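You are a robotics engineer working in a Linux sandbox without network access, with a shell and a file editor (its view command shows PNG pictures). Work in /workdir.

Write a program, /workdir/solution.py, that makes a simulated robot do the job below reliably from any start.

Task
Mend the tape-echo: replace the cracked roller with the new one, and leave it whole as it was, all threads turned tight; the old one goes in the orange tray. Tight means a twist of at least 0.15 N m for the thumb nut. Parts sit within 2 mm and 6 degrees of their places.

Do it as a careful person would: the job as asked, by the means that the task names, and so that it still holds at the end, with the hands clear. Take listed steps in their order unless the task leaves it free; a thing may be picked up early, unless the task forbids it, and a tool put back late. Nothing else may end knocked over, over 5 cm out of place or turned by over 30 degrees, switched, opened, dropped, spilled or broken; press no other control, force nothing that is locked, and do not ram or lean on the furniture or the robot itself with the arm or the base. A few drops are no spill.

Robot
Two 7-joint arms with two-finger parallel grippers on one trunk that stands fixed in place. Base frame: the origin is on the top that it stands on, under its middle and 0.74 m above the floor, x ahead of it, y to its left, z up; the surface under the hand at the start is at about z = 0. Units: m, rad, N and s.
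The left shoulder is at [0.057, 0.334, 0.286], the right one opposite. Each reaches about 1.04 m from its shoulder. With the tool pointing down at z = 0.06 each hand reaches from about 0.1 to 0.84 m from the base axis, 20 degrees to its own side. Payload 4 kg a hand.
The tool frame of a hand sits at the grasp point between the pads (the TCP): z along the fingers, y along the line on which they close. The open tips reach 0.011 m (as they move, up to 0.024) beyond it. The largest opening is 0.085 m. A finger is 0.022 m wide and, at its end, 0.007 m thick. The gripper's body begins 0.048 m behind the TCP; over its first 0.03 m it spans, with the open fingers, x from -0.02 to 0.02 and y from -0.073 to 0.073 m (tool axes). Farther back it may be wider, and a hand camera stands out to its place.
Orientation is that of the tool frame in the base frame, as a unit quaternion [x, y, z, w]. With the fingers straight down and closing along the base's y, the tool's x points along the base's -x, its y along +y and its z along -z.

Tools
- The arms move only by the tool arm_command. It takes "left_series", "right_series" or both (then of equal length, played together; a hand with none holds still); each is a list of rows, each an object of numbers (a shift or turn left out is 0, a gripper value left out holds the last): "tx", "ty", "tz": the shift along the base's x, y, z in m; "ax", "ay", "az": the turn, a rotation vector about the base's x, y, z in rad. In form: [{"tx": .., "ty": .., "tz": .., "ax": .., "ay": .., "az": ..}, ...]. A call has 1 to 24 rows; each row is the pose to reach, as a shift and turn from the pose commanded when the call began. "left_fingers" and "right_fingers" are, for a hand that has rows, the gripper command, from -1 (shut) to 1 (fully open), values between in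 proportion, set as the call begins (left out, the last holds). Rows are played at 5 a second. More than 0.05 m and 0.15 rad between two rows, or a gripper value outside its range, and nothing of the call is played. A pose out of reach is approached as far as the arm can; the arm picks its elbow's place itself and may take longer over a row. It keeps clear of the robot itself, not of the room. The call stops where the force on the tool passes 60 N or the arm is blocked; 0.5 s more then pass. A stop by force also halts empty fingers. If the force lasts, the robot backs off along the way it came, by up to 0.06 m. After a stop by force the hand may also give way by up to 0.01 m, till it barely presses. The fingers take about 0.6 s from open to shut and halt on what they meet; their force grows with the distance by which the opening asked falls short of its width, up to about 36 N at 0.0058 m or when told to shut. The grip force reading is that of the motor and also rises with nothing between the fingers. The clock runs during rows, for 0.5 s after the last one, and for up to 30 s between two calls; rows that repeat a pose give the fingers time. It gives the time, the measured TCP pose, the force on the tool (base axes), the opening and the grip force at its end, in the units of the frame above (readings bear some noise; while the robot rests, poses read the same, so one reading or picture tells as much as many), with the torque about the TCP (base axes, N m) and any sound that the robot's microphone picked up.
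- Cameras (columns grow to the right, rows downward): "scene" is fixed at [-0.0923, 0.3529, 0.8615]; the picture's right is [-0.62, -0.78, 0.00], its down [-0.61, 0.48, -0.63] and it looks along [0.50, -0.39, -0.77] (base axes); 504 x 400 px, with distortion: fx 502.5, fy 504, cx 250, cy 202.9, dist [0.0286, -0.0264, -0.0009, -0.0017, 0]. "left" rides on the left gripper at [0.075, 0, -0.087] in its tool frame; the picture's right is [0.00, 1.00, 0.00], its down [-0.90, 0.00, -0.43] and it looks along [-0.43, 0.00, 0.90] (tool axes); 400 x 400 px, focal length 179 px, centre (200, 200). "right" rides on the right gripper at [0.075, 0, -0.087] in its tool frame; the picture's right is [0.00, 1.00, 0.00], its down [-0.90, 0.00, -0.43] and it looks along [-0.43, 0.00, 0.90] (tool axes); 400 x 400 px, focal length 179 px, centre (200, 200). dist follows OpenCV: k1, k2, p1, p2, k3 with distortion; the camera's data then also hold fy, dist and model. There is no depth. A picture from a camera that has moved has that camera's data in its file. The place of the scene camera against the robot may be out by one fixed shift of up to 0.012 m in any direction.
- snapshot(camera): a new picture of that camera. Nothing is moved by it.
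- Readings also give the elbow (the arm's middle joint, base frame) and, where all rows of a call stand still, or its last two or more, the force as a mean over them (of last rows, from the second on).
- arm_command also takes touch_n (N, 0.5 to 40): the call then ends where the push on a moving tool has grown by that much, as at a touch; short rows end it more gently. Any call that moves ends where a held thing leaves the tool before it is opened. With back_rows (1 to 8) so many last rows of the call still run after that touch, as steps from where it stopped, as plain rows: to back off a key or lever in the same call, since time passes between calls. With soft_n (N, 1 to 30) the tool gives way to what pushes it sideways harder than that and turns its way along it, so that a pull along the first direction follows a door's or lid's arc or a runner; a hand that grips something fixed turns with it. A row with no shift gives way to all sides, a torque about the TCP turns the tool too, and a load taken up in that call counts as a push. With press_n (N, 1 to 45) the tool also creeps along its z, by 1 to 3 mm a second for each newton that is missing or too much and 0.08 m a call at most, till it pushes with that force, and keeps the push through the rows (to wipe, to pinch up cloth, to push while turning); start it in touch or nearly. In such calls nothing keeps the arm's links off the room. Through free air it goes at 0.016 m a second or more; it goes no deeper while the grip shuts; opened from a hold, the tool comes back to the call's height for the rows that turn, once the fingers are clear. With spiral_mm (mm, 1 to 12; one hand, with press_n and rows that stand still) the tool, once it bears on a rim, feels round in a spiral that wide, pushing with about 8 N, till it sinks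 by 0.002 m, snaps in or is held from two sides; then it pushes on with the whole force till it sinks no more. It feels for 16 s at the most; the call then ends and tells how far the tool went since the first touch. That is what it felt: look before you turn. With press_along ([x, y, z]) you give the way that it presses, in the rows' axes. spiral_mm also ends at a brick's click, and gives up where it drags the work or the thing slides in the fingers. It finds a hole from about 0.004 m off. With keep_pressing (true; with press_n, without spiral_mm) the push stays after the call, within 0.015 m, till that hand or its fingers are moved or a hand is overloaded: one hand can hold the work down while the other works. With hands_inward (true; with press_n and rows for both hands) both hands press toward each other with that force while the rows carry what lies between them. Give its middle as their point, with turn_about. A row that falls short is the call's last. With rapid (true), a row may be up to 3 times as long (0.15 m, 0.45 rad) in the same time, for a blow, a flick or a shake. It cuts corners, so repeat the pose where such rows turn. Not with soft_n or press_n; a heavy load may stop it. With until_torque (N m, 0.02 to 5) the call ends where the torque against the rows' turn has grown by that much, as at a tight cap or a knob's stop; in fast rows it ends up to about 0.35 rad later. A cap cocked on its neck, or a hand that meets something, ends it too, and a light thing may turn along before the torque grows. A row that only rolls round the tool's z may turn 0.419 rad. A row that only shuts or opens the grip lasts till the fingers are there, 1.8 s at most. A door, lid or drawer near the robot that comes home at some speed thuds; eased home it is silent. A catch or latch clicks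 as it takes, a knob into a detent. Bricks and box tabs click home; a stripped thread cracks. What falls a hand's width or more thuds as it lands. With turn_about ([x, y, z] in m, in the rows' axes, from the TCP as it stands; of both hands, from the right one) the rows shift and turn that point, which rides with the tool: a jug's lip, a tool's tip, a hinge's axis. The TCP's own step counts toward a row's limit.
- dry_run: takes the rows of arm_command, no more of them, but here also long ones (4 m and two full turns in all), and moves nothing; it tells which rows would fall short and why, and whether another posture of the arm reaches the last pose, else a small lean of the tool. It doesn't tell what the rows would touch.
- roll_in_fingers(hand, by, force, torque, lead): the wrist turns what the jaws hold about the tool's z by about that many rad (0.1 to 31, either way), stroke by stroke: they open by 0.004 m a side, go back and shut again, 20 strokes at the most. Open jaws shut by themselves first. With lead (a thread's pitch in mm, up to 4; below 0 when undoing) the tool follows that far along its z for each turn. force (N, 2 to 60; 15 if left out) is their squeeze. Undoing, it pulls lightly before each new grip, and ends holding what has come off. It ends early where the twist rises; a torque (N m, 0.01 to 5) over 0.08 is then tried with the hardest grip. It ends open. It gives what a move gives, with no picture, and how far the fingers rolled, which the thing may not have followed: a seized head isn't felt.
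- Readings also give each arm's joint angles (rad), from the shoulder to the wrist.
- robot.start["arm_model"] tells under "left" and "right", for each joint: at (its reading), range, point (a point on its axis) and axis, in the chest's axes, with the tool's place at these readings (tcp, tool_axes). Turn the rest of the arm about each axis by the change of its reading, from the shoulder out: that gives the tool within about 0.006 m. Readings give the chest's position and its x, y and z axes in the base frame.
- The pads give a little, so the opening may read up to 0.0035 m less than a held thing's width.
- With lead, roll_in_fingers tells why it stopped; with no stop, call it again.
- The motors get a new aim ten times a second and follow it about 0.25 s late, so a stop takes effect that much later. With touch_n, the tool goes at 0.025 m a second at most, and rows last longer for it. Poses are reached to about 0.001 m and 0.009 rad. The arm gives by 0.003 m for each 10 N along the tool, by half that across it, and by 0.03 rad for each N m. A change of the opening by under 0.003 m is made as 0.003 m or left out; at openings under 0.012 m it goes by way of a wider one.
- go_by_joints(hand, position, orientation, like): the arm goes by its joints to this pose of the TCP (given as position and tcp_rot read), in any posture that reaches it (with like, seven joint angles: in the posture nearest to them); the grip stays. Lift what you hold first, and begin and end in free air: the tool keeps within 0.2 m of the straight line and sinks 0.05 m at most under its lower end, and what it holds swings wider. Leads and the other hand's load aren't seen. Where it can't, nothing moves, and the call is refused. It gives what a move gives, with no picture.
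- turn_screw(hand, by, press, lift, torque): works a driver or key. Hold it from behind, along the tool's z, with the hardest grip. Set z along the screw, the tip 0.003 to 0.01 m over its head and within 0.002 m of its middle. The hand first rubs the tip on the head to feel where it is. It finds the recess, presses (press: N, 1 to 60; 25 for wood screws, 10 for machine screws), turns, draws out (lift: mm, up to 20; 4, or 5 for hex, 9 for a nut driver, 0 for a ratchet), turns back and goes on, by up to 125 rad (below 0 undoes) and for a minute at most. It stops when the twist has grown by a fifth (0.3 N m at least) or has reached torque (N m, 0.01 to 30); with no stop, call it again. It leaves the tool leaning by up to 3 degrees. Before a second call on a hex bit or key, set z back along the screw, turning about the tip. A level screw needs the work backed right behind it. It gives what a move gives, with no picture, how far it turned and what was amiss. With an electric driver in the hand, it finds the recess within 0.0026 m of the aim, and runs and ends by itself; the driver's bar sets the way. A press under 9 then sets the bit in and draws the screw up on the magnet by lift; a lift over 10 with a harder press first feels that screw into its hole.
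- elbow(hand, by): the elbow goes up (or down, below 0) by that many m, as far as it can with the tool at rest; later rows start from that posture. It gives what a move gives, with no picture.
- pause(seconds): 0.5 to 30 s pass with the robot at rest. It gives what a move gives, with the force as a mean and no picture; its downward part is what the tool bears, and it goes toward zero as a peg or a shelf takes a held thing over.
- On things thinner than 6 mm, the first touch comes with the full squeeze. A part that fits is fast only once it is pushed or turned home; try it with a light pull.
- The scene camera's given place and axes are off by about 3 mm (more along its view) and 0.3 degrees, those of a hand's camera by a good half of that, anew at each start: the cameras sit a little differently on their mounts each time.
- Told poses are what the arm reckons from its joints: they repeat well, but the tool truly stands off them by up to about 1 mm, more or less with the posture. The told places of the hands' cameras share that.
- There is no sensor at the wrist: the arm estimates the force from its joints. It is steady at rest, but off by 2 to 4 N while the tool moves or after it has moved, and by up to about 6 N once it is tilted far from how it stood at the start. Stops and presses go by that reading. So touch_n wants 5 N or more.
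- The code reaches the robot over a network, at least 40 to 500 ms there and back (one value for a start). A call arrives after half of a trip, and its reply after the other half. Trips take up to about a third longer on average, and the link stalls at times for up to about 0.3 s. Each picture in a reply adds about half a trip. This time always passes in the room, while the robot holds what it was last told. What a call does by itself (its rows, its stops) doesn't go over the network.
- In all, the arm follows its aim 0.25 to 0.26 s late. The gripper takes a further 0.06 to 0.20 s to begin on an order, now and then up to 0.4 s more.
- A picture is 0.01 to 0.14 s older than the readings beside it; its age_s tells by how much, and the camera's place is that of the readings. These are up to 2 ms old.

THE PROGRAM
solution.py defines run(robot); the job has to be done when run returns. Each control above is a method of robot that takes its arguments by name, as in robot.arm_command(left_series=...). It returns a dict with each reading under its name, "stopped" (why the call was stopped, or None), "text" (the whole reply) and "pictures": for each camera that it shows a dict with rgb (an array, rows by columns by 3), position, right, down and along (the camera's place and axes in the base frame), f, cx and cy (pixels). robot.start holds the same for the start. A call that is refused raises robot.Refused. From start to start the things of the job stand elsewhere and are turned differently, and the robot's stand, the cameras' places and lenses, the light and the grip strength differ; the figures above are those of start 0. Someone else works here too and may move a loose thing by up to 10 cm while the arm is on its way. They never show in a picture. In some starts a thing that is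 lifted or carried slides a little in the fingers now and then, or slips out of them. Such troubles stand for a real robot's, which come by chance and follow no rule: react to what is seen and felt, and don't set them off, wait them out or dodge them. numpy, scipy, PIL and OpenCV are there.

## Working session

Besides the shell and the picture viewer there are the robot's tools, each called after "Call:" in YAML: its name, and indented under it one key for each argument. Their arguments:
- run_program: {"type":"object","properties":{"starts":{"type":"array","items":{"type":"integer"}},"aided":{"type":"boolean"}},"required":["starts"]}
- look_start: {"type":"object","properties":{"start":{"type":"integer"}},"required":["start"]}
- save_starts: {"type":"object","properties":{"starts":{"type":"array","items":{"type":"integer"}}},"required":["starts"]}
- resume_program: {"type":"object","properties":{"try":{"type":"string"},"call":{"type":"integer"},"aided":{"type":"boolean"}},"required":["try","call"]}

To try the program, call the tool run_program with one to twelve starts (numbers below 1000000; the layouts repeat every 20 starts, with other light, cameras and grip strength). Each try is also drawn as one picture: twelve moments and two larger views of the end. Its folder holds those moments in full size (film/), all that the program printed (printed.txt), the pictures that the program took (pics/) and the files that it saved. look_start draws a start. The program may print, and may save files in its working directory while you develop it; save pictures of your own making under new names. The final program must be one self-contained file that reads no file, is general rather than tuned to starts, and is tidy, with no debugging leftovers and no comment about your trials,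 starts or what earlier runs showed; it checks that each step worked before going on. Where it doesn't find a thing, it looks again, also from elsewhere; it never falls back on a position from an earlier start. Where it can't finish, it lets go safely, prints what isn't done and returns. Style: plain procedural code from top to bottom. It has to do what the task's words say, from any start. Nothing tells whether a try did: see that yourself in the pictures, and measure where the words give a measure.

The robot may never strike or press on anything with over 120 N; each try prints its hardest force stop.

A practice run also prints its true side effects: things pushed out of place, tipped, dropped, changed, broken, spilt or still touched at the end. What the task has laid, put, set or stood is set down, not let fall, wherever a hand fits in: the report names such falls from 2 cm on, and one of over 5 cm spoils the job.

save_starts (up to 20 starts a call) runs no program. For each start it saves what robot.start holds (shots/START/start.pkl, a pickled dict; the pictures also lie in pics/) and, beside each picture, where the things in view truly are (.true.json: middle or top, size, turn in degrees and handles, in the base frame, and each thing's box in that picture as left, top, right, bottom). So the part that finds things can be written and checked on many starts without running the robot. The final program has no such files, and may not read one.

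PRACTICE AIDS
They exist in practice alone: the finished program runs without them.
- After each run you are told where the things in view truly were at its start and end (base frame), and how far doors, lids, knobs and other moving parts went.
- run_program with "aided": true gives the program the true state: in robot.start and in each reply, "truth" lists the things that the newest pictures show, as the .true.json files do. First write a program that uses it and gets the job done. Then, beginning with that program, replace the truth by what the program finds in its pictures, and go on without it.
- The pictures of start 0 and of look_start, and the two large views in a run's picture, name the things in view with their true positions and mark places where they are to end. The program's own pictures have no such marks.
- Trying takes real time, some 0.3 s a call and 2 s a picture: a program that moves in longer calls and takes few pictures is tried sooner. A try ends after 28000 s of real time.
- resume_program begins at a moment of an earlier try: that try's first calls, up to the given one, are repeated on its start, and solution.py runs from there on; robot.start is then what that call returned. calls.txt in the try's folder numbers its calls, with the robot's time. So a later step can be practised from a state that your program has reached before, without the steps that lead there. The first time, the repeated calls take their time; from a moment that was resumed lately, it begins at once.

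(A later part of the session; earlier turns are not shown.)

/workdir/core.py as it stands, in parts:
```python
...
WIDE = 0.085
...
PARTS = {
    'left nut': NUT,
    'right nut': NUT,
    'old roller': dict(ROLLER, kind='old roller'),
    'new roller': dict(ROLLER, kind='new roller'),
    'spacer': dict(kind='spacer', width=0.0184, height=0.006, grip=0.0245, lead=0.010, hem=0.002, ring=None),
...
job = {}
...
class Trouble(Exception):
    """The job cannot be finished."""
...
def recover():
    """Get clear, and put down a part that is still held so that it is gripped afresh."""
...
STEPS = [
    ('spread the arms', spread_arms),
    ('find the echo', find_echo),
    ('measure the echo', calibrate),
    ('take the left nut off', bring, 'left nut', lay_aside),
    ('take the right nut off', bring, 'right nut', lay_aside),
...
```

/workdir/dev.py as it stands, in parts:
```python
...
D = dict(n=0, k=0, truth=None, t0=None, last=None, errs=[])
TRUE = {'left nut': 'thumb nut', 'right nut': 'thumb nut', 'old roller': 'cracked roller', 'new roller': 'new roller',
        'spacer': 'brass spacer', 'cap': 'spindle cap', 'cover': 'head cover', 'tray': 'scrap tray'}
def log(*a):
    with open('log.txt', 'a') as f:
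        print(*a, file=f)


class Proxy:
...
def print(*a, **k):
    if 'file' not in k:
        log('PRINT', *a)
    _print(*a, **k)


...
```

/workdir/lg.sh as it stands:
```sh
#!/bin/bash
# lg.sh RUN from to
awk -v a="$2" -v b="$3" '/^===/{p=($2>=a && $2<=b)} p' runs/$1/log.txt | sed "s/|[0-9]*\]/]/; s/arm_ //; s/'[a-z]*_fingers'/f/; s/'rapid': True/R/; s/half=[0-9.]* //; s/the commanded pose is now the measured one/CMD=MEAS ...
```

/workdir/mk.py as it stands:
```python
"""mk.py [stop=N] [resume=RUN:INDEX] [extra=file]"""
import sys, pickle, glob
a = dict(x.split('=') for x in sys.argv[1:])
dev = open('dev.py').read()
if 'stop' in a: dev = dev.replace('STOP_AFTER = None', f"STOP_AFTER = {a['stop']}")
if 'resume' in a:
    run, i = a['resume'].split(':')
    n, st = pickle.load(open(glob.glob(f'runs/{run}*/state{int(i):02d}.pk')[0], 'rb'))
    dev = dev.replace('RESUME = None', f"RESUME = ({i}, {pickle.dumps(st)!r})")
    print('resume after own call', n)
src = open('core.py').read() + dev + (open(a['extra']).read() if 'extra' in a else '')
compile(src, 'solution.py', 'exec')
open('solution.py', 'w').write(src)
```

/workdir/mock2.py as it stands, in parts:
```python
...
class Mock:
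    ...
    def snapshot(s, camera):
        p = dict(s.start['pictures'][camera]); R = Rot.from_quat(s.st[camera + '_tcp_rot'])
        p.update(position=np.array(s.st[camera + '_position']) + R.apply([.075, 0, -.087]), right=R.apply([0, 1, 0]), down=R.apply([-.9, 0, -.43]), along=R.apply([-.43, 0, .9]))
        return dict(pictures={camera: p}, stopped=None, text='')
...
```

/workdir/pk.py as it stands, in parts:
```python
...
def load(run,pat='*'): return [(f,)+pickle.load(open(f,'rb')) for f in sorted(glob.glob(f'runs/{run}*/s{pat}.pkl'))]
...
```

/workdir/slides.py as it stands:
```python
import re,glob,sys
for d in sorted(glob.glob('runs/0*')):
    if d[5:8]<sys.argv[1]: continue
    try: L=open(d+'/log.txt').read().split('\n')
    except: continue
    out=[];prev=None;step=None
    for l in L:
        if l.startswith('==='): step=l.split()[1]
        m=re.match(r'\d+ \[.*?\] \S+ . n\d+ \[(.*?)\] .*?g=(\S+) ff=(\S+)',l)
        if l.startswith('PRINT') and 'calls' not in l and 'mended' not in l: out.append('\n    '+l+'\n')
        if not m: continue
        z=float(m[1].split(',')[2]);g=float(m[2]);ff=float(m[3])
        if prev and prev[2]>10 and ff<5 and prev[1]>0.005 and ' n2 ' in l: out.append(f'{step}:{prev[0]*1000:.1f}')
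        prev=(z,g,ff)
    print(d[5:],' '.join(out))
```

```bash
cd /workdir; cp core.py core_v2.py; python3 slides.py 015; ./lg.sh 015_start70 9 9 210; ./lg.sh 015_start70 12 12 210;
```

```text
015_start64 3:85.1 4:85.0 6:44.9 7:83.8 8:83.2 9:37.0 10:88.5 11:100.0 12:105.3 13:96.0
015_start66 3:84.9 4:85.5 6:45.6 7:83.4 8:83.3 9:38.0 10:87.8 11:100.5 12:106.5 13:100.4
015_start67 3:85.0 4:84.6 6:45.2 7:83.8 8:83.2 9:37.7 10:88.7 11:100.5 12:105.7 13:95.9
015_start70 3:85.4 4:84.4 6:45.3 7:83.6 8:83.8 
    PRINT Mishap: the old roller slipped out of the fingers.
 9:38.8 10:89.0 11:100.4 
    PRINT Mishap: the cap did not snap home.
 12:83.8 12:106.0 13:95.8
015_start72 3:85.1 4:85.7 
    PRINT Mishap: the cover slipped out of the fingers.
 6:44.6 7:83.6 8:83.5 9:38.3 10:89.4 11:101.9 12:106.1 13:96.2
015_start73 3:85.2 4:85.1 6:45.3 7:83.2 8:83.1 9:38.2 10:89.0 11:100.0 12:105.8 13:96.7
015_start74 3:85.3 4:85.5 6:45.0 7:83.6 8:83.7 9:37.8 10:89.0 11:100.4 12:106.2 13:95.8
015_start75 3:85.2 4:84.9 6:44.8 7:83.8 8:83.6 9:38.5 10:88.8 11:100.4 12:106.1 13:95.9
015_start78 3:85.1 4:85.1 6:45.3 7:84.0 8:83.2 9:38.1 10:89.1 11:100.1 12:106.0 13:96.3
015_start79 3:84.5 4:84.9 6:44.9 7:84.0 8:83.1 9:37.9 10:87.6 11:99.8 12:106.1 13:96.3
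015_start80 3:84.2 4:85.3 6:45.1 7:83.8 8:83.3 9:37.5 10:88.9 11:100.1 12:105.8 13:95.5
015_start82 3:85.1 4:84.4 6:44.9 7:83.6 8:33.5 9:37.4 10:88.8 11:100.4 12:105.7 13:95.7
=== 9 put the cracked roller in the tray (after call 123)
124 [300.5] l n1 [0.2576,0.0751,0.1503] y=0.3 l=0.4 F=[1.0,0.5,-0.6] g=0.0308 ff=0.1  
125 [302.1] l n4 [0.306,0.0248,0.1497] y=-26.6 l=0.1 F=[0.5,0.8,0.3] g=0.0435 ff=0.0 {f: 0.03} 
126 [303.1] l n1 [0.306,0.0248,0.121] y=-26.3 l=0.1 F=[1.5,-0.2,0.8] g=0.0435 ff=0.0 {f: 0.03} 
   SEE s018 old roller -> [0.3049,0.0257,0.064,0.0] [None,0.61] err=[-0.1,0.7] true=([0.305,0.025,0.07],0) 0.1s
128 [304.6] l n1 [0.3047,0.0253,0.121] y=-26.3 l=0.1 F=[3.4,-1.0,0.6] g=0.0435 ff=0.0 {f: 0.03} 
   SEE s019 old roller -> [0.3049,0.0261,0.064,0.0] [None,0.62] err=[-0.1,1.1] true=([0.305,0.025,0.07],0) 0.1s
130 [306.6] l n1 [0.3049,0.026,0.1089] y=-26.3 l=0.1 F=[1.1,0.4,1.2] g=0.0396 ff=0.2 {f: -0.07} 
131 [308.5] l n5 [0.3052,0.0256,0.0885] y=-26.3 l=0.5 F=[2.5,-0.9,1.7] g=0.0396 ff=0.1 {'touch_n': 10} 
132 [309.9] l n2 [0.3052,0.0256,0.0885] y=-26.3 l=0.5 F=[2.1,-0.5,1.6] g=0.0275 ff=36.7 {f: -1.0} 
133 [311.3] l n3 [0.3047,0.0259,0.1172] y=-26.3 l=0.0 F=[1.8,0.7,-0.4] g=0.0275 ff=36.7  
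134 [312.4] l n1 [0.3047,0.0262,0.1476] y=-26.3 l=0.2 F=[2.0,-0.1,0.1] g=0.0275 ff=36.6  
135 [314.0] l n5 [0.3727,-0.0828,0.1475] y=-10.6 l=0.4 F=[1.3,-1.0,-1.7] g=0.0 ff=29.6  ['stopped in row 4 (left hand): the held thing left the tool; CMD=MEAS']
PRINT Mishap: the old roller slipped out of the fingers.
136 [315.4] l n2 [0.3726,-0.0828,0.1474] y=-10.7 l=0.4 F=[1.3,-1.1,-1.5] g=0.0121 ff=0.0 {f: -0.72} 
137 [316.4] l n1 [0.3728,-0.0824,0.1497] y=-10.7 l=0.1 F=[0.5,0.7,0.5] g=0.0121 ff=0.0  
=== 9 put the cracked roller in the tray (after call 137)
138 [318.6] l n5 [0.3729,-0.083,0.1507] y=90.6 l=0.5 F=[1.7,1.3,0.5] g=0.044 ff=0.0 {R,f: 0.03} 
139 [319.8] l n2 [0.3733,-0.0825,0.0659] y=90.4 l=0.3 F=[0.8,0.7,1.4] g=0.044 ff=0.0 {f: 0.03} 
   SEE s020 old roller -> None [None] err=None true=([0.351,0.006,0.065],180) 0.1s
141 [321.7] l n3 [0.3725,-0.0822,0.1709] y=90.3 l=0.2 F=[-0.2,-0.3,-0.7] g=0.044 ff=0.1  
142 [323.8] l n4 [0.4129,-0.0829,0.1693] y=-0.1 l=0.5 F=[1.4,-0.5,0.1] g=0.0852 ff=0.1 {R,f: 1.0} 
   SEE s021 old roller -> [0.351,0.0063,0.059,0.0] [None,None,None,None,0.68,None] err=[0.0,0.3] true=([0.351,0.006,0.065],180) 2.4s
144 [328.4] l n3 [0.3506,0.0065,0.1496] y=0.1 l=0.2 F=[1.4,-0.6,0.4] g=0.044 ff=0.0 {f: 0.03} 
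145 [329.4] l n1 [0.3508,0.0066,0.1154] y=0.2 l=0.3 F=[1.8,-0.1,1.2] g=0.044 ff=0.0 {f: 0.03} 
   SEE s022 old roller -> [0.351,0.0059,0.059,0.0] [0.65] err=[0.0,-0.1] true=([0.351,0.006,0.065],180) 0.0s
147 [330.9] l n1 [0.3513,0.0051,0.1161] y=0.1 l=0.3 F=[0.9,0.4,1.8] g=0.044 ff=0.0 {f: 0.03} 
   SEE s023 old roller -> [0.351,0.0059,0.059,0.0] [0.66] err=[0.0,-0.1] true=([0.351,0.006,0.065],180) 0.0s
149 [333.0] l n1 [0.3501,0.006,0.1035] y=0.6 l=0.3 F=[0.7,-0.2,0.1] g=0.0399 ff=0.1 {f: -0.07} 
150 [334.8] l n5 [0.3511,0.0054,0.0835] y=0.7 l=0.3 F=[1.7,-0.6,0.6] g=0.0399 ff=0.1 {'touch_n': 10} 
151 [336.4] l n2 [0.351,0.0056,0.0844] y=0.7 l=0.3 F=[2.1,-0.3,1.4] g=0.0281 ff=36.5 {f: -1.0} 
152 [337.7] l n3 [0.3514,0.006,0.1126] y=0.7 l=0.1 F=[1.6,-0.2,-1.0] g=0.0281 ff=36.7  
153 [338.7] l n1 [0.3512,0.006,0.1333] y=0.6 l=0.5 F=[1.7,-0.6,-0.3] g=0.0281 ff=36.7  
154 [340.4] l n4 [0.4183,-0.1551,0.1326] y=0.2 l=0.2 F=[1.2,-0.2,-0.7] g=0.0281 ff=36.9  
   SEE s024 tray -> [0.42,-0.1555,0.009,0.0067] [] err=[-0.0,-0.5] true=([0.42,-0.155,0.021],0) 0.0s
156 [341.9] l n1 [0.42,-0.1555,0.1327] y=0.2 l=0.3 F=[0.9,-0.5,-0.3] g=0.0281 ff=36.4  
   SEE s025 tray -> [0.42,-0.155,0.009,0.0067] [] err=[-0.0,0.0] true=([0.42,-0.155,0.021],0) 0.0s
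158 [343.5] l n2 [0.4199,-0.1554,0.056] y=0.3 l=0.4 F=[0.6,0.1,1.4] g=0.0281 ff=37.0  
159 [345.8] l n7 [0.42,-0.1555,0.0388] y=0.3 l=0.3 F=[1.6,1.0,2.7] g=0.0281 ff=36.8 {'touch_n': 7} ["stopped in row 7 (left hand): the force on the tool changed by as much as was asked; the commanded pose now l
160 [347.2] l n2 [0.4201,-0.1555,0.0387] y=0.3 l=0.3 F=[2.0,1.0,1.9] g=0.0396 ff=0.0 {f: -0.07} 
161 [348.2] l n1 [0.4202,-0.1555,0.0684] y=0.3 l=0.2 F=[1.3,-0.5,0.9] g=0.0396 ff=0.0  
162 [350.1] l n2 [0.4198,-0.1552,0.1497] y=0.3 l=0.4 F=[1.6,-0.2,0.5] g=0.0396 ff=0.0  
163 [352.0] l n4 [0.4202,-0.1547,0.1495] y=90.6 l=0.5 F=[2.6,-0.5,0.3] g=0.0435 ff=0.1 {R,f: 0.03} 
164 [353.9] l n2 [0.4199,-0.1544,0.0704] y=90.4 l=0.3 F=[1.4,-0.3,0.5] g=0.0435 ff=0.0 {f: 0.03} 
   SEE s026 old roller -> [0.42,-0.156,0.013,0.0] [0.66] err=[1.0,-0.0] true=([0.419,-0.156,0.019],180) 0.0s
166 [355.4] l n1 [0.4202,-0.1557,0.0703] y=90.4 l=0.3 F=[2.0,0.7,0.5] g=0.0435 ff=0.1 {f: 0.03} 
   SEE s027 old roller -> [0.42,-0.156,0.013,0.0] [0.68] err=[1.0,-0.0] true=([0.419,-0.156,0.019],180) 0.0s
168 [357.1] l n2 [0.4199,-0.1557,0.1497] y=90.3 l=0.4 F=[1.7,-0.4,0.4] g=0.0435 ff=0.1  
169 [359.2] l n4 [0.4203,-0.1557,0.1504] y=0.1 l=0.4 F=[1.5,0.3,-0.2] g=0.0852 ff=0.1 {R,f: 1} 
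170 [360.2] l n1 [0.4199,-0.1549,0.1337] y=0.3 l=0.2 F=[1.5,-0.2,0.5] g=0.0852 ff=0.0 {f: 1} 
   SEE s028 tray -> [0.42,-0.1552,0.009,0.0067] [] err=[-0.0,-0.2] true=([0.42,-0.155,0.021],0) 0.0s
172 [361.9] l n1 [0.4196,-0.1549,0.1337] y=0.2 l=0.2 F=[1.4,-0.2,0.5] g=0.0852 ff=0.1 {f: 1} 
   SEE s029 tray -> [0.42,-0.1552,0.009,0.0067] [] err=[-0.0,-0.2] true=([0.42,-0.155,0.021],0) 0.0s
=== 12 press the cap on (after call 215)
216 [421.1] l n1 [0.3053,0.0246,0.1498] y=-26.5 l=0.1 F=[1.4,1.0,-0.6] g=0.0348 ff=0.1  
217 [422.7] l n4 [0.2581,0.0348,0.1495] y=0.2 l=0.5 F=[2.0,0.0,0.5] g=0.0316 ff=0.1 {f: -0.26} 
218 [423.7] l n1 [0.2569,0.0346,0.1129] y=0.2 l=0.5 F=[1.4,-0.6,1.6] g=0.0316 ff=0.0 {f: -0.26} 
   SEE s038 cap -> [0.2575,0.0341,0.059,0.0] [None,0.71] err=[0.5,0.1] true=([0.257,0.034,0.064],0) 0.1s
220 [425.1] l n1 [0.2579,0.0343,0.1133] y=0.2 l=0.4 F=[2.2,0.3,1.5] g=0.0316 ff=0.2 {f: -0.26} 
   SEE s039 cap -> [0.2575,0.0341,0.059,0.0] [None,0.7] err=[0.5,0.1] true=([0.257,0.034,0.064],0) 0.1s
222 [427.1] l n1 [0.2573,0.034,0.1029] y=0.2 l=0.4 F=[2.0,0.1,1.3] g=0.0275 ff=0.0 {f: -0.36} 
223 [428.9] l n5 [0.2578,0.0343,0.0835] y=0.3 l=0.2 F=[0.7,0.2,0.8] g=0.0275 ff=0.0 {'touch_n': 10} 
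224 [430.5] l n2 [0.2578,0.0343,0.0836] y=0.2 l=0.2 F=[1.0,-0.3,0.9] g=0.0156 ff=36.9 {f: -1.0} 
225 [431.9] l n3 [0.2579,0.0338,0.1116] y=0.3 l=0.3 F=[1.0,0.5,-0.5] g=0.0156 ff=36.8  
226 [432.9] l n1 [0.2576,0.0341,0.1225] y=0.3 l=0.4 F=[1.6,0.1,-1.2] g=0.0156 ff=36.6  
227 [434.5] l n4 [0.3065,0.0245,0.1223] y=-26.2 l=0.7 F=[-0.2,-0.4,0.4] g=0.0151 ff=36.7  
228 [435.5] l n1 [0.3061,0.025,0.1204] y=-26.7 l=0.1 F=[1.3,0.1,1.4] g=0.0151 ff=37.0  
229 [438.9] l n13 [0.3053,0.0252,0.106] y=-26.8 l=0.4 F=[0.8,0.3,2.9] g=0.0151 ff=36.6 {'touch_n': 20} ["stopped in row 13 (left hand): the force on the tool changed by as much as was asked; the commanded pose 
230 [448.1] l n1 [0.305,0.0254,0.1061] y=-26.6 l=1.9 F=[1.8,0.3,2.2] g=0.0151 ff=37.3 {'press_n': 20,'spiral_mm': 5} ['the left tool went since the first touch: [-0.0007,0.0004,0.0002]','stopped in row 1 (left 
PRINT Mishap: the cap did not snap home.
231 [449.1] l n1 [0.3041,0.0252,0.1217] y=-26.7 l=0.4 F=[1.2,0.5,0.3] g=0.0151 ff=37.4  
232 [450.7] l n4 [0.2572,0.0348,0.1224] y=0.3 l=0.4 F=[2.9,-0.9,-0.1] g=0.0151 ff=37.1  
233 [451.7] l n1 [0.2571,0.0344,0.1011] y=0.2 l=0.2 F=[1.5,0.8,1.0] g=0.0151 ff=36.4  
234 [453.8] l n7 [0.2573,0.035,0.0838] y=0.2 l=0.3 F=[1.8,0.5,3.2] g=0.0151 ff=36.7 {'touch_n': 7} ["stopped in row 7 (left hand): the force on the tool changed by as much as was asked; the commanded pose now l
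235 [455.2] l n2 [0.2574,0.0349,0.0838] y=0.2 l=0.2 F=[1.7,0.7,2.9] g=0.0272 ff=0.1 {f: -0.36} 
236 [456.2] l n1 [0.257,0.035,0.114] y=0.2 l=0.2 F=[0.9,0.4,-0.2] g=0.0272 ff=0.1  
=== 12 press the cap on (after call 236)
237 [457.8] l n1 [0.2577,0.0345,0.1124] y=0.6 l=0.3 F=[1.3,0.1,1.1] g=0.0313 ff=0.1 {f: -0.26} 
   SEE s040 cap -> [0.2567,0.0353,0.059,0.0] [None,0.69] err=[-0.3,0.3] true=([0.257,0.035,0.064],0) 0.1s
239 [459.3] l n1 [0.2571,0.0349,0.1124] y=0.6 l=0.3 F=[1.6,0.8,-0.2] g=0.0313 ff=0.1 {f: -0.26} 
   SEE s041 cap -> [0.2571,0.0349,0.059,0.0] [None,0.71] err=[0.1,-0.1] true=([0.257,0.035,0.064],0) 0.1s
241 [461.3] l n1 [0.2567,0.035,0.1035] y=0.6 l=0.4 F=[1.3,1.3,1.5] g=0.0272 ff=0.0 {f: -0.36} 
242 [463.3] l n6 [0.2572,0.0348,0.0832] y=0.6 l=0.2 F=[1.8,2.0,2.8] g=0.0272 ff=0.1 {'touch_n': 10} 
243 [464.9] l n2 [0.2572,0.0349,0.0836] y=0.6 l=0.1 F=[0.6,1.3,3.1] g=0.0151 ff=36.2 {f: -1.0} 
244 [466.3] l n3 [0.2571,0.0351,0.1113] y=0.6 l=0.2 F=[1.7,-1.1,-1.4] g=0.0151 ff=37.1  
245 [467.3] l n1 [0.2568,0.0352,0.123] y=0.6 l=0.4 F=[1.2,0.3,-0.4] g=0.0151 ff=36.6  
246 [468.9] l n4 [0.3067,0.0246,0.1227] y=-26.6 l=0.4 F=[1.3,-1.0,-1.5] g=0.0151 ff=36.8  
247 [469.9] l n1 [0.3063,0.0247,0.1203] y=-26.6 l=0.3 F=[1.1,0.4,0.4] g=0.0151 ff=36.1  
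248 [473.1] l n13 [0.3056,0.0255,0.106] y=-26.6 l=0.1 F=[0.3,1.6,2.5] g=0.0151 ff=36.8 {'touch_n': 20} ['heard: snap',"stopped in row 12 (left hand): the force on the tool changed by as much as was asked; the c
249 [474.5] l n2 [0.3063,0.025,0.1058] y=-26.6 l=0.2 F=[0.7,0.3,1.2] g=0.0272 ff=0.1 {f: -0.36} 
250 [475.5] l n1 [0.3061,0.0249,0.1363] y=-26.7 l=0.4 F=[1.9,0.3,-1.2] g=0.0272 ff=0.2  
251 [477.0] l n1 [0.3059,0.0248,0.1361] y=-26.7 l=0.1 F=[1.6,1.0,-0.7] g=0.0313 ff=0.1 {f: -0.26} 
   SEE s042 cap -> [0.3048,0.0255,0.082,0.0] [0.57,0.64] err=[-0.2,0.5] true=([0.305,0.025,0.087],0) 0.0s
253 [478.5] l n1 [0.3049,0.0253,0.1363] y=-26.7 l=0.1 F=[2.0,0.8,-0.4] g=0.0313 ff=0.0 {f: -0.26} 
   SEE s043 cap -> [0.3048,0.0255,0.082,0.0] [0.58,0.62] err=[-0.2,0.5] true=([0.305,0.025,0.087],0) 0.0s
```

```bash
cd /workdir && grep -n -B8 -A45 "cover slipped" runs/015_start72/log.txt | sed "s/|[0-9]*\]/]/; s/arm_ //; s/'[a-z]*_fingers'/f/; s/'rapid': True/R/; s/, /,/g" | cut -c1-210
```

```text
86-80 [234.1] l n1 [0.3126,0.069,0.1593] y=90.0 l=0.5 F=[-2.2,0.8,0.5] g=0.0852 ff=0.1 {f: 1.0} 
87-   SEE s012 cover half=0.018 -> [0.3122,0.0689,0.06,1.5736] [] err=[0.2,-1.1] true=([0.312,0.07,0.079],0) 0.7s
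88-82 [236.0] l n1 [0.3124,0.0686,0.1601] y=90.2 l=0.2 F=[-1.8,1.6,0.2] g=0.0852 ff=0.0 {f: 1.0} 
89-   SEE s013 cover half=0.018 -> [0.3123,0.069,0.06,1.573] [] err=[0.3,-1.0] true=([0.312,0.07,0.079],0) 0.7s
90-84 [238.5] l n1 [0.3121,0.0689,0.1164] y=90.0 l=0.3 F=[0.1,1.8,-0.3] g=0.0744 ff=0.0 {f: 0.74} 
91-85 [240.4] l n6 [0.3124,0.0691,0.0955] y=90.1 l=0.3 F=[-2.1,-0.5,0.1] g=0.0744 ff=0.0 {'touch_n': 10} 
92-86 [241.9] l n2 [0.3125,0.0691,0.0959] y=90.1 l=0.3 F=[-2.2,-0.2,-0.5] g=0.056 ff=31.8 {f: -1.0} 
93-87 [243.5] l n3 [0.3123,0.0693,0.1242] y=90.2 l=0.5 F=[-0.3,1.7,-1.2] g=0.0356 ff=2.6  ['stopped in row 3 (left hand): the held thing left the tool; the commanded pose is now the measured one']
94:PRINT Mishap: the cover slipped out of the fingers.
95-88 [244.6] l n2 [0.3122,0.0689,0.1506] y=90.2 l=0.2 F=[-4.1,1.6,-1.3] g=0.0 ff=24.8  
96-=== 6 take the cover off (after call 88)
97-89 [246.0] l n1 [0.312,0.0694,0.1604] y=90.2 l=0.3 F=[-1.2,1.2,-0.9] g=0.0852 ff=0.1 {f: 1.0} 
98-   SEE s014 cover half=0.018 -> [0.3128,0.0688,0.06,1.5699] [] err=[-0.2,-0.2] true=([0.313,0.069,0.079],0) 0.7s
99-91 [248.0] l n1 [0.3131,0.0687,0.1596] y=89.7 l=0.3 F=[-2.1,0.8,-1.1] g=0.0852 ff=0.1 {f: 1.0} 
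100-   SEE s015 cover half=0.018 -> [0.3129,0.0689,0.06,1.5701] [] err=[-0.1,-0.1] true=([0.313,0.069,0.079],0) 0.7s
101-93 [250.4] l n1 [0.3122,0.0689,0.1158] y=89.7 l=0.2 F=[-0.1,-0.2,2.2] g=0.0744 ff=0.0 {f: 0.74} 
102-94 [252.2] l n5 [0.3127,0.0692,0.0956] y=89.8 l=0.2 F=[-1.1,-1.9,1.9] g=0.0744 ff=0.1 {'touch_n': 10} 
103-95 [254.0] l n2 [0.3127,0.0694,0.0954] y=90.2 l=0.2 F=[-0.7,-0.3,0.8] g=0.056 ff=32.1 {f: -1.0} 
104-96 [255.3] l n3 [0.3127,0.069,0.1242] y=90.2 l=0.3 F=[-2.1,1.1,-0.7] g=0.056 ff=33.1  
105-97 [256.2] l n1 [0.3128,0.0688,0.1584] y=90.2 l=0.5 F=[-1.1,0.9,-1.9] g=0.056 ff=32.9  
106-98 [258.8] l n5 [0.2549,-0.141,0.1588] y=-0.0 l=0.4 F=[-1.2,2.7,0.1] g=0.056 ff=33.1 {R} 
107-99 [260.2] l n3 [0.2544,-0.1412,0.0636] y=0.0 l=0.1 F=[-1.2,0.8,0.8] g=0.056 ff=32.8  
108-100 [262.4] l n7 [0.2548,-0.1415,0.0446] y=0.0 l=0.1 F=[-0.4,1.4,0.3] g=0.056 ff=32.6 {'touch_n': 7} ["stopped in row 7 (left hand): the force on the tool changed by as much as was asked; the commanded pose
109-101 [263.9] l n2 [0.2548,-0.1416,0.0446] y=0.0 l=0.1 F=[-0.3,1.3,0.0] g=0.0744 ff=0.1 {f: 0.74} 
110-102 [265.5] l n1 [0.2552,-0.1408,0.0733] y=-0.0 l=0.4 F=[-1.4,1.4,-0.1] g=0.074 ff=0.0  
111-=== 7 take the cap off (after call 102)
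112-103 [266.7] l n2 [0.2555,-0.1411,0.1498] y=0.0 l=0.4 F=[0.0,2.6,-0.3] g=0.0744 ff=0.0  
113-104 [268.2] l n4 [0.3059,0.0242,0.1495] y=-26.7 l=0.6 F=[-0.1,1.1,0.3] g=0.032 ff=0.1 {f: -0.26} 
114-105 [269.1] l n1 [0.3056,0.0242,0.1353] y=-27.1 l=0.5 F=[0.9,1.8,0.8] g=0.032 ff=0.1 {f: -0.26} 
115-   SEE s016 cap half=0.018 -> [0.305,0.0245,0.082,0.0] [0.58,0.63] err=[-0.0,-0.5] true=([0.305,0.025,0.087],0) 0.1s
116-107 [270.4] l n1 [0.3049,0.0249,0.1356] y=-26.5 l=0.2 F=[0.4,0.3,-0.3] g=0.032 ff=0.0 {f: -0.26} 
117-   SEE s017 cap half=0.018 -> [0.3046,0.0249,0.082,0.0] [0.55,0.63] err=[-0.4,-0.1] true=([0.305,0.025,0.087],0) 0.1s
118-109 [272.2] l n1 [0.3045,0.0248,0.1266] y=-27.0 l=0.2 F=[-1.0,0.6,1.2] g=0.0272 ff=0.2 {f: -0.36} 
119-110 [274.3] l n6 [0.3044,0.0244,0.1063] y=-27.1 l=0.3 F=[-0.3,-0.3,0.0] g=0.0272 ff=0.0 {'touch_n': 10} 
120-111 [275.6] l n2 [0.3049,0.0251,0.1065] y=-26.9 l=0.4 F=[1.2,1.0,0.2] g=0.0156 ff=32.7 {f: -1.0} 
121-112 [276.9] l n3 [0.3048,0.0249,0.1342] y=-26.6 l=0.3 F=[-0.5,-0.9,-1.3] g=0.0156 ff=33.3  ['heard: pop']
122-113 [278.4] l n4 [0.2572,0.0344,0.1224] y=0.2 l=0.2 F=[-0.8,-0.6,0.9] g=0.0156 ff=32.7  
123-114 [279.3] l n1 [0.2569,0.0335,0.1014] y=0.1 l=0.1 F=[-0.3,-0.7,-0.6] g=0.0156 ff=33.0  
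124-115 [281.4] l n7 [0.2578,0.0342,0.0836] y=0.2 l=0.1 F=[-0.1,0.6,1.8] g=0.0156 ff=33.0 {'touch_n': 7} ["stopped in row 7 (left hand): the force on the tool changed by as much as was asked; the commanded pose
125-116 [282.9] l n2 [0.2578,0.0342,0.0835] y=0.2 l=0.1 F=[-0.1,0.6,0.6] g=0.0272 ff=0.1 {f: -0.36} 
126-117 [283.8] l n1 [0.2573,0.0336,0.1136] y=0.1 l=0.3 F=[0.4,1.3,-1.6] g=0.0272 ff=0.1  
127-=== 8 take the spacer off (after call 117)
128-118 [284.8] l n1 [0.2573,0.0339,0.1499] y=0.2 l=0.3 F=[0.5,1.2,0.6] g=0.0272 ff=0.0  
129-119 [286.3] l n4 [0.3056,0.0236,0.1499] y=-27.0 l=0.3 F=[-2.5,1.2,1.2] g=0.0344 ff=0.0 {f: -0.19} 
130-120 [287.2] l n1 [0.3055,0.0245,0.1267] y=-26.9 l=0.3 F=[-1.2,0.6,0.1] g=0.0344 ff=0.1 {f: -0.19} 
131-   SEE s018 spacer half=0.018 -> [0.305,0.0257,0.076,0.0] [0.55,0.62] err=[-0.0,0.7] true=([0.305,0.025,0.079],0) 0.1s
132-122 [288.8] l n1 [0.3049,0.0256,0.1264] y=-26.9 l=0.3 F=[-1.4,-0.4,-1.4] g=0.0344 ff=0.1 {f: -0.19} 
133-   SEE s019 spacer half=0.018 -> [0.305,0.0249,0.076,0.0] [0.54,0.64] err=[-0.0,-0.1] true=([0.305,0.025,0.079],0) 0.1s
134-124 [290.6] l n1 [0.3051,0.025,0.1205] y=-26.9 l=0.2 F=[-0.1,0.7,-0.9] g=0.0304 ff=0.0 {f: -0.28} 
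135-125 [292.5] l n6 [0.3052,0.0251,0.1006] y=-26.9 l=0.2 F=[0.0,0.8,1.3] g=0.0304 ff=0.0 {'touch_n': 10} 
136-126 [294.2] l n2 [0.3052,0.0252,0.1007] y=-26.9 l=0.3 F=[-0.4,0.7,1.5] g=0.0176 ff=33.3 {f: -1.0} 
137-127 [295.5] l n3 [0.3047,0.025,0.1289] y=-26.9 l=0.1 F=[0.2,0.6,2.1] g=0.0176 ff=32.7  
138-128 [297.1] l n4 [0.257,0.0741,0.1222] y=0.5 l=0.4 F=[-1.1,-0.7,-0.2] g=0.0176 ff=32.6  
139-129 [298.0] l n1 [0.2571,0.0742,0.1013] y=0.3 l=0.2 F=[-0.3,2.2,1.6] g=0.0176 ff=33.1  
```

```bash
cd /workdir && cat > x2.py <<'EOF'


# ---- fault injection: let go of the held part at a random row of a carry
HAZARD = {'left nut': 0.05, 'right nut': 0.05, 'cover': 0.0, 'cap': 0.08, 'spacer': 0.08, 'old roller': 0.05, 'new roller': 0.07}
COVER_HAZARD = 0.04
MAX_CALLS, MAX_CLOCK = 800, 1700
_getattr = Proxy.__getattr__
KEYS = ('tx', 'ty', 'tz', 'ax', 'ay', 'az')

def inject(s, k):
    call = _getattr(s, k)
    if k != 'arm_command':
        return call
    def go(**kw):
        if 'rng' not in D:
            D['rng'] = np.random.default_rng(int(np.asarray(s.start['pictures']['left']['rgb']).sum())); D['dropped'] = set()
        name, h = job['held'], job['hand']
        rows = kw.get(h + '_series')
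        if not name or D.get('step') in D['dropped'] or 'touch_n' in kw or 'press_n' in kw or h + '_fingers' in kw:
            return call(**kw)
        A = np.array([[r.get(q, 0) for q in KEYS] for r in rows])
        p = COVER_HAZARD if name == 'cover' else HAZARD[name]
        if np.abs(A[-1]).max() < 0.003 or D['rng'].random() > 1 - (1 - p) ** len(rows):
            return call(**kw)
        D['dropped'].add(D['step'])
        u = D['rng'].uniform(0.05, 0.9); n = len(rows)
        mk = lambda v, m: [dict(zip(KEYS, (v * (i + 1) / m).tolist())) for i in range(m)]
        opt = {'rapid': True} if kw.get('rapid') else {}
        call(**{h + '_series': mk(A[-1] * u, int(np.ceil(n * u)))}, **opt)
        v = min(1 - u, 2 / n)
        log('DROP', name, D['step'], np.round(D['last'][h + '_position'], 3), 'echo', job['echo'].round(3))
        call(**{h + '_series': mk(A[-1] * v, 2), h + '_fingers': min(1, 2 * (PARTS[name]['width'] + 0.006) / WIDE - 1)}, **opt)
        r = dict(call(**{h + '_series': [{}] * 3, h + '_fingers': -1 if name != 'cover' else -0.2}))
        for cam in ('scene', h):
            T = s.robot.snapshot(camera=cam).get('truth') or []
            log('   LANDED', cam, [(t['name'], np.round(np.subtract(t['centre'], [*job['echo'][:2], 0]), 3).tolist(), t['tilt'], t['yaw']) for t in T if t['name'] == TRUE[name]])
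        r['stopped'] = 'the held thing left the tool'
        return r
    return go
Proxy.__getattr__ = inject

def persist(step, arguments):
    for attempt in range(4):
        try:
            if attempt:
                recover()
            return step(*arguments)
        except Mishap as mishap:
            print(f'Mishap: {mishap}.')
            if 'not found' in str(mishap): break
        except Trouble as trouble:
            print(f'Trouble: {trouble}.'); break
    print('GAVE UP', D['step'])
    if 'cover' in D['step'] or 'echo' in D['step']: raise Trouble('cover')
    recover()
    D.setdefault('lost', set()).add(arguments[0])

_bring = bring
def bring(name, deliver):
    if name not in D.get('lost', ()): _bring(name, deliver)
STEPS[:] = [tuple(bring if x is _bring else x for x in s) for s in STEPS]
EOF
python3 mk.py extra=x2.py && python3 -c "
import json;print(json.load(open('shots/0/pics/000_scene.true.json'))['things'][:3])"
```

```text
[{'name': 'new roller', 'centre': [0.368, 0.181, 0.015], 'size': [0.028, 0.028, 0.012], 'yaw': -14.0, 'tilt': 0, 'foot_top_z': [0.009, 0.021], 'box': [158, 293, 173, 309]}, {'name': 'head cover', 'centre': [0.263, 0.02, 0.079], 'size': [0.192, 0.056, 0.038], 'yaw': -90.0, 'tilt': 0, 'foot_top_z': [0.06, 0.098], 'box': [216, 232, 318, 321]}, {'name': 'thumb nut', 'centre': [0.263, 0.102, 0.105], 'size': [0.024, 0.024, 0.014], 'yaw': -90.0, 'tilt': 0, 'foot_top_z': [0.098, 0.112], 'box': [225, 285, 239, 300]}]
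```

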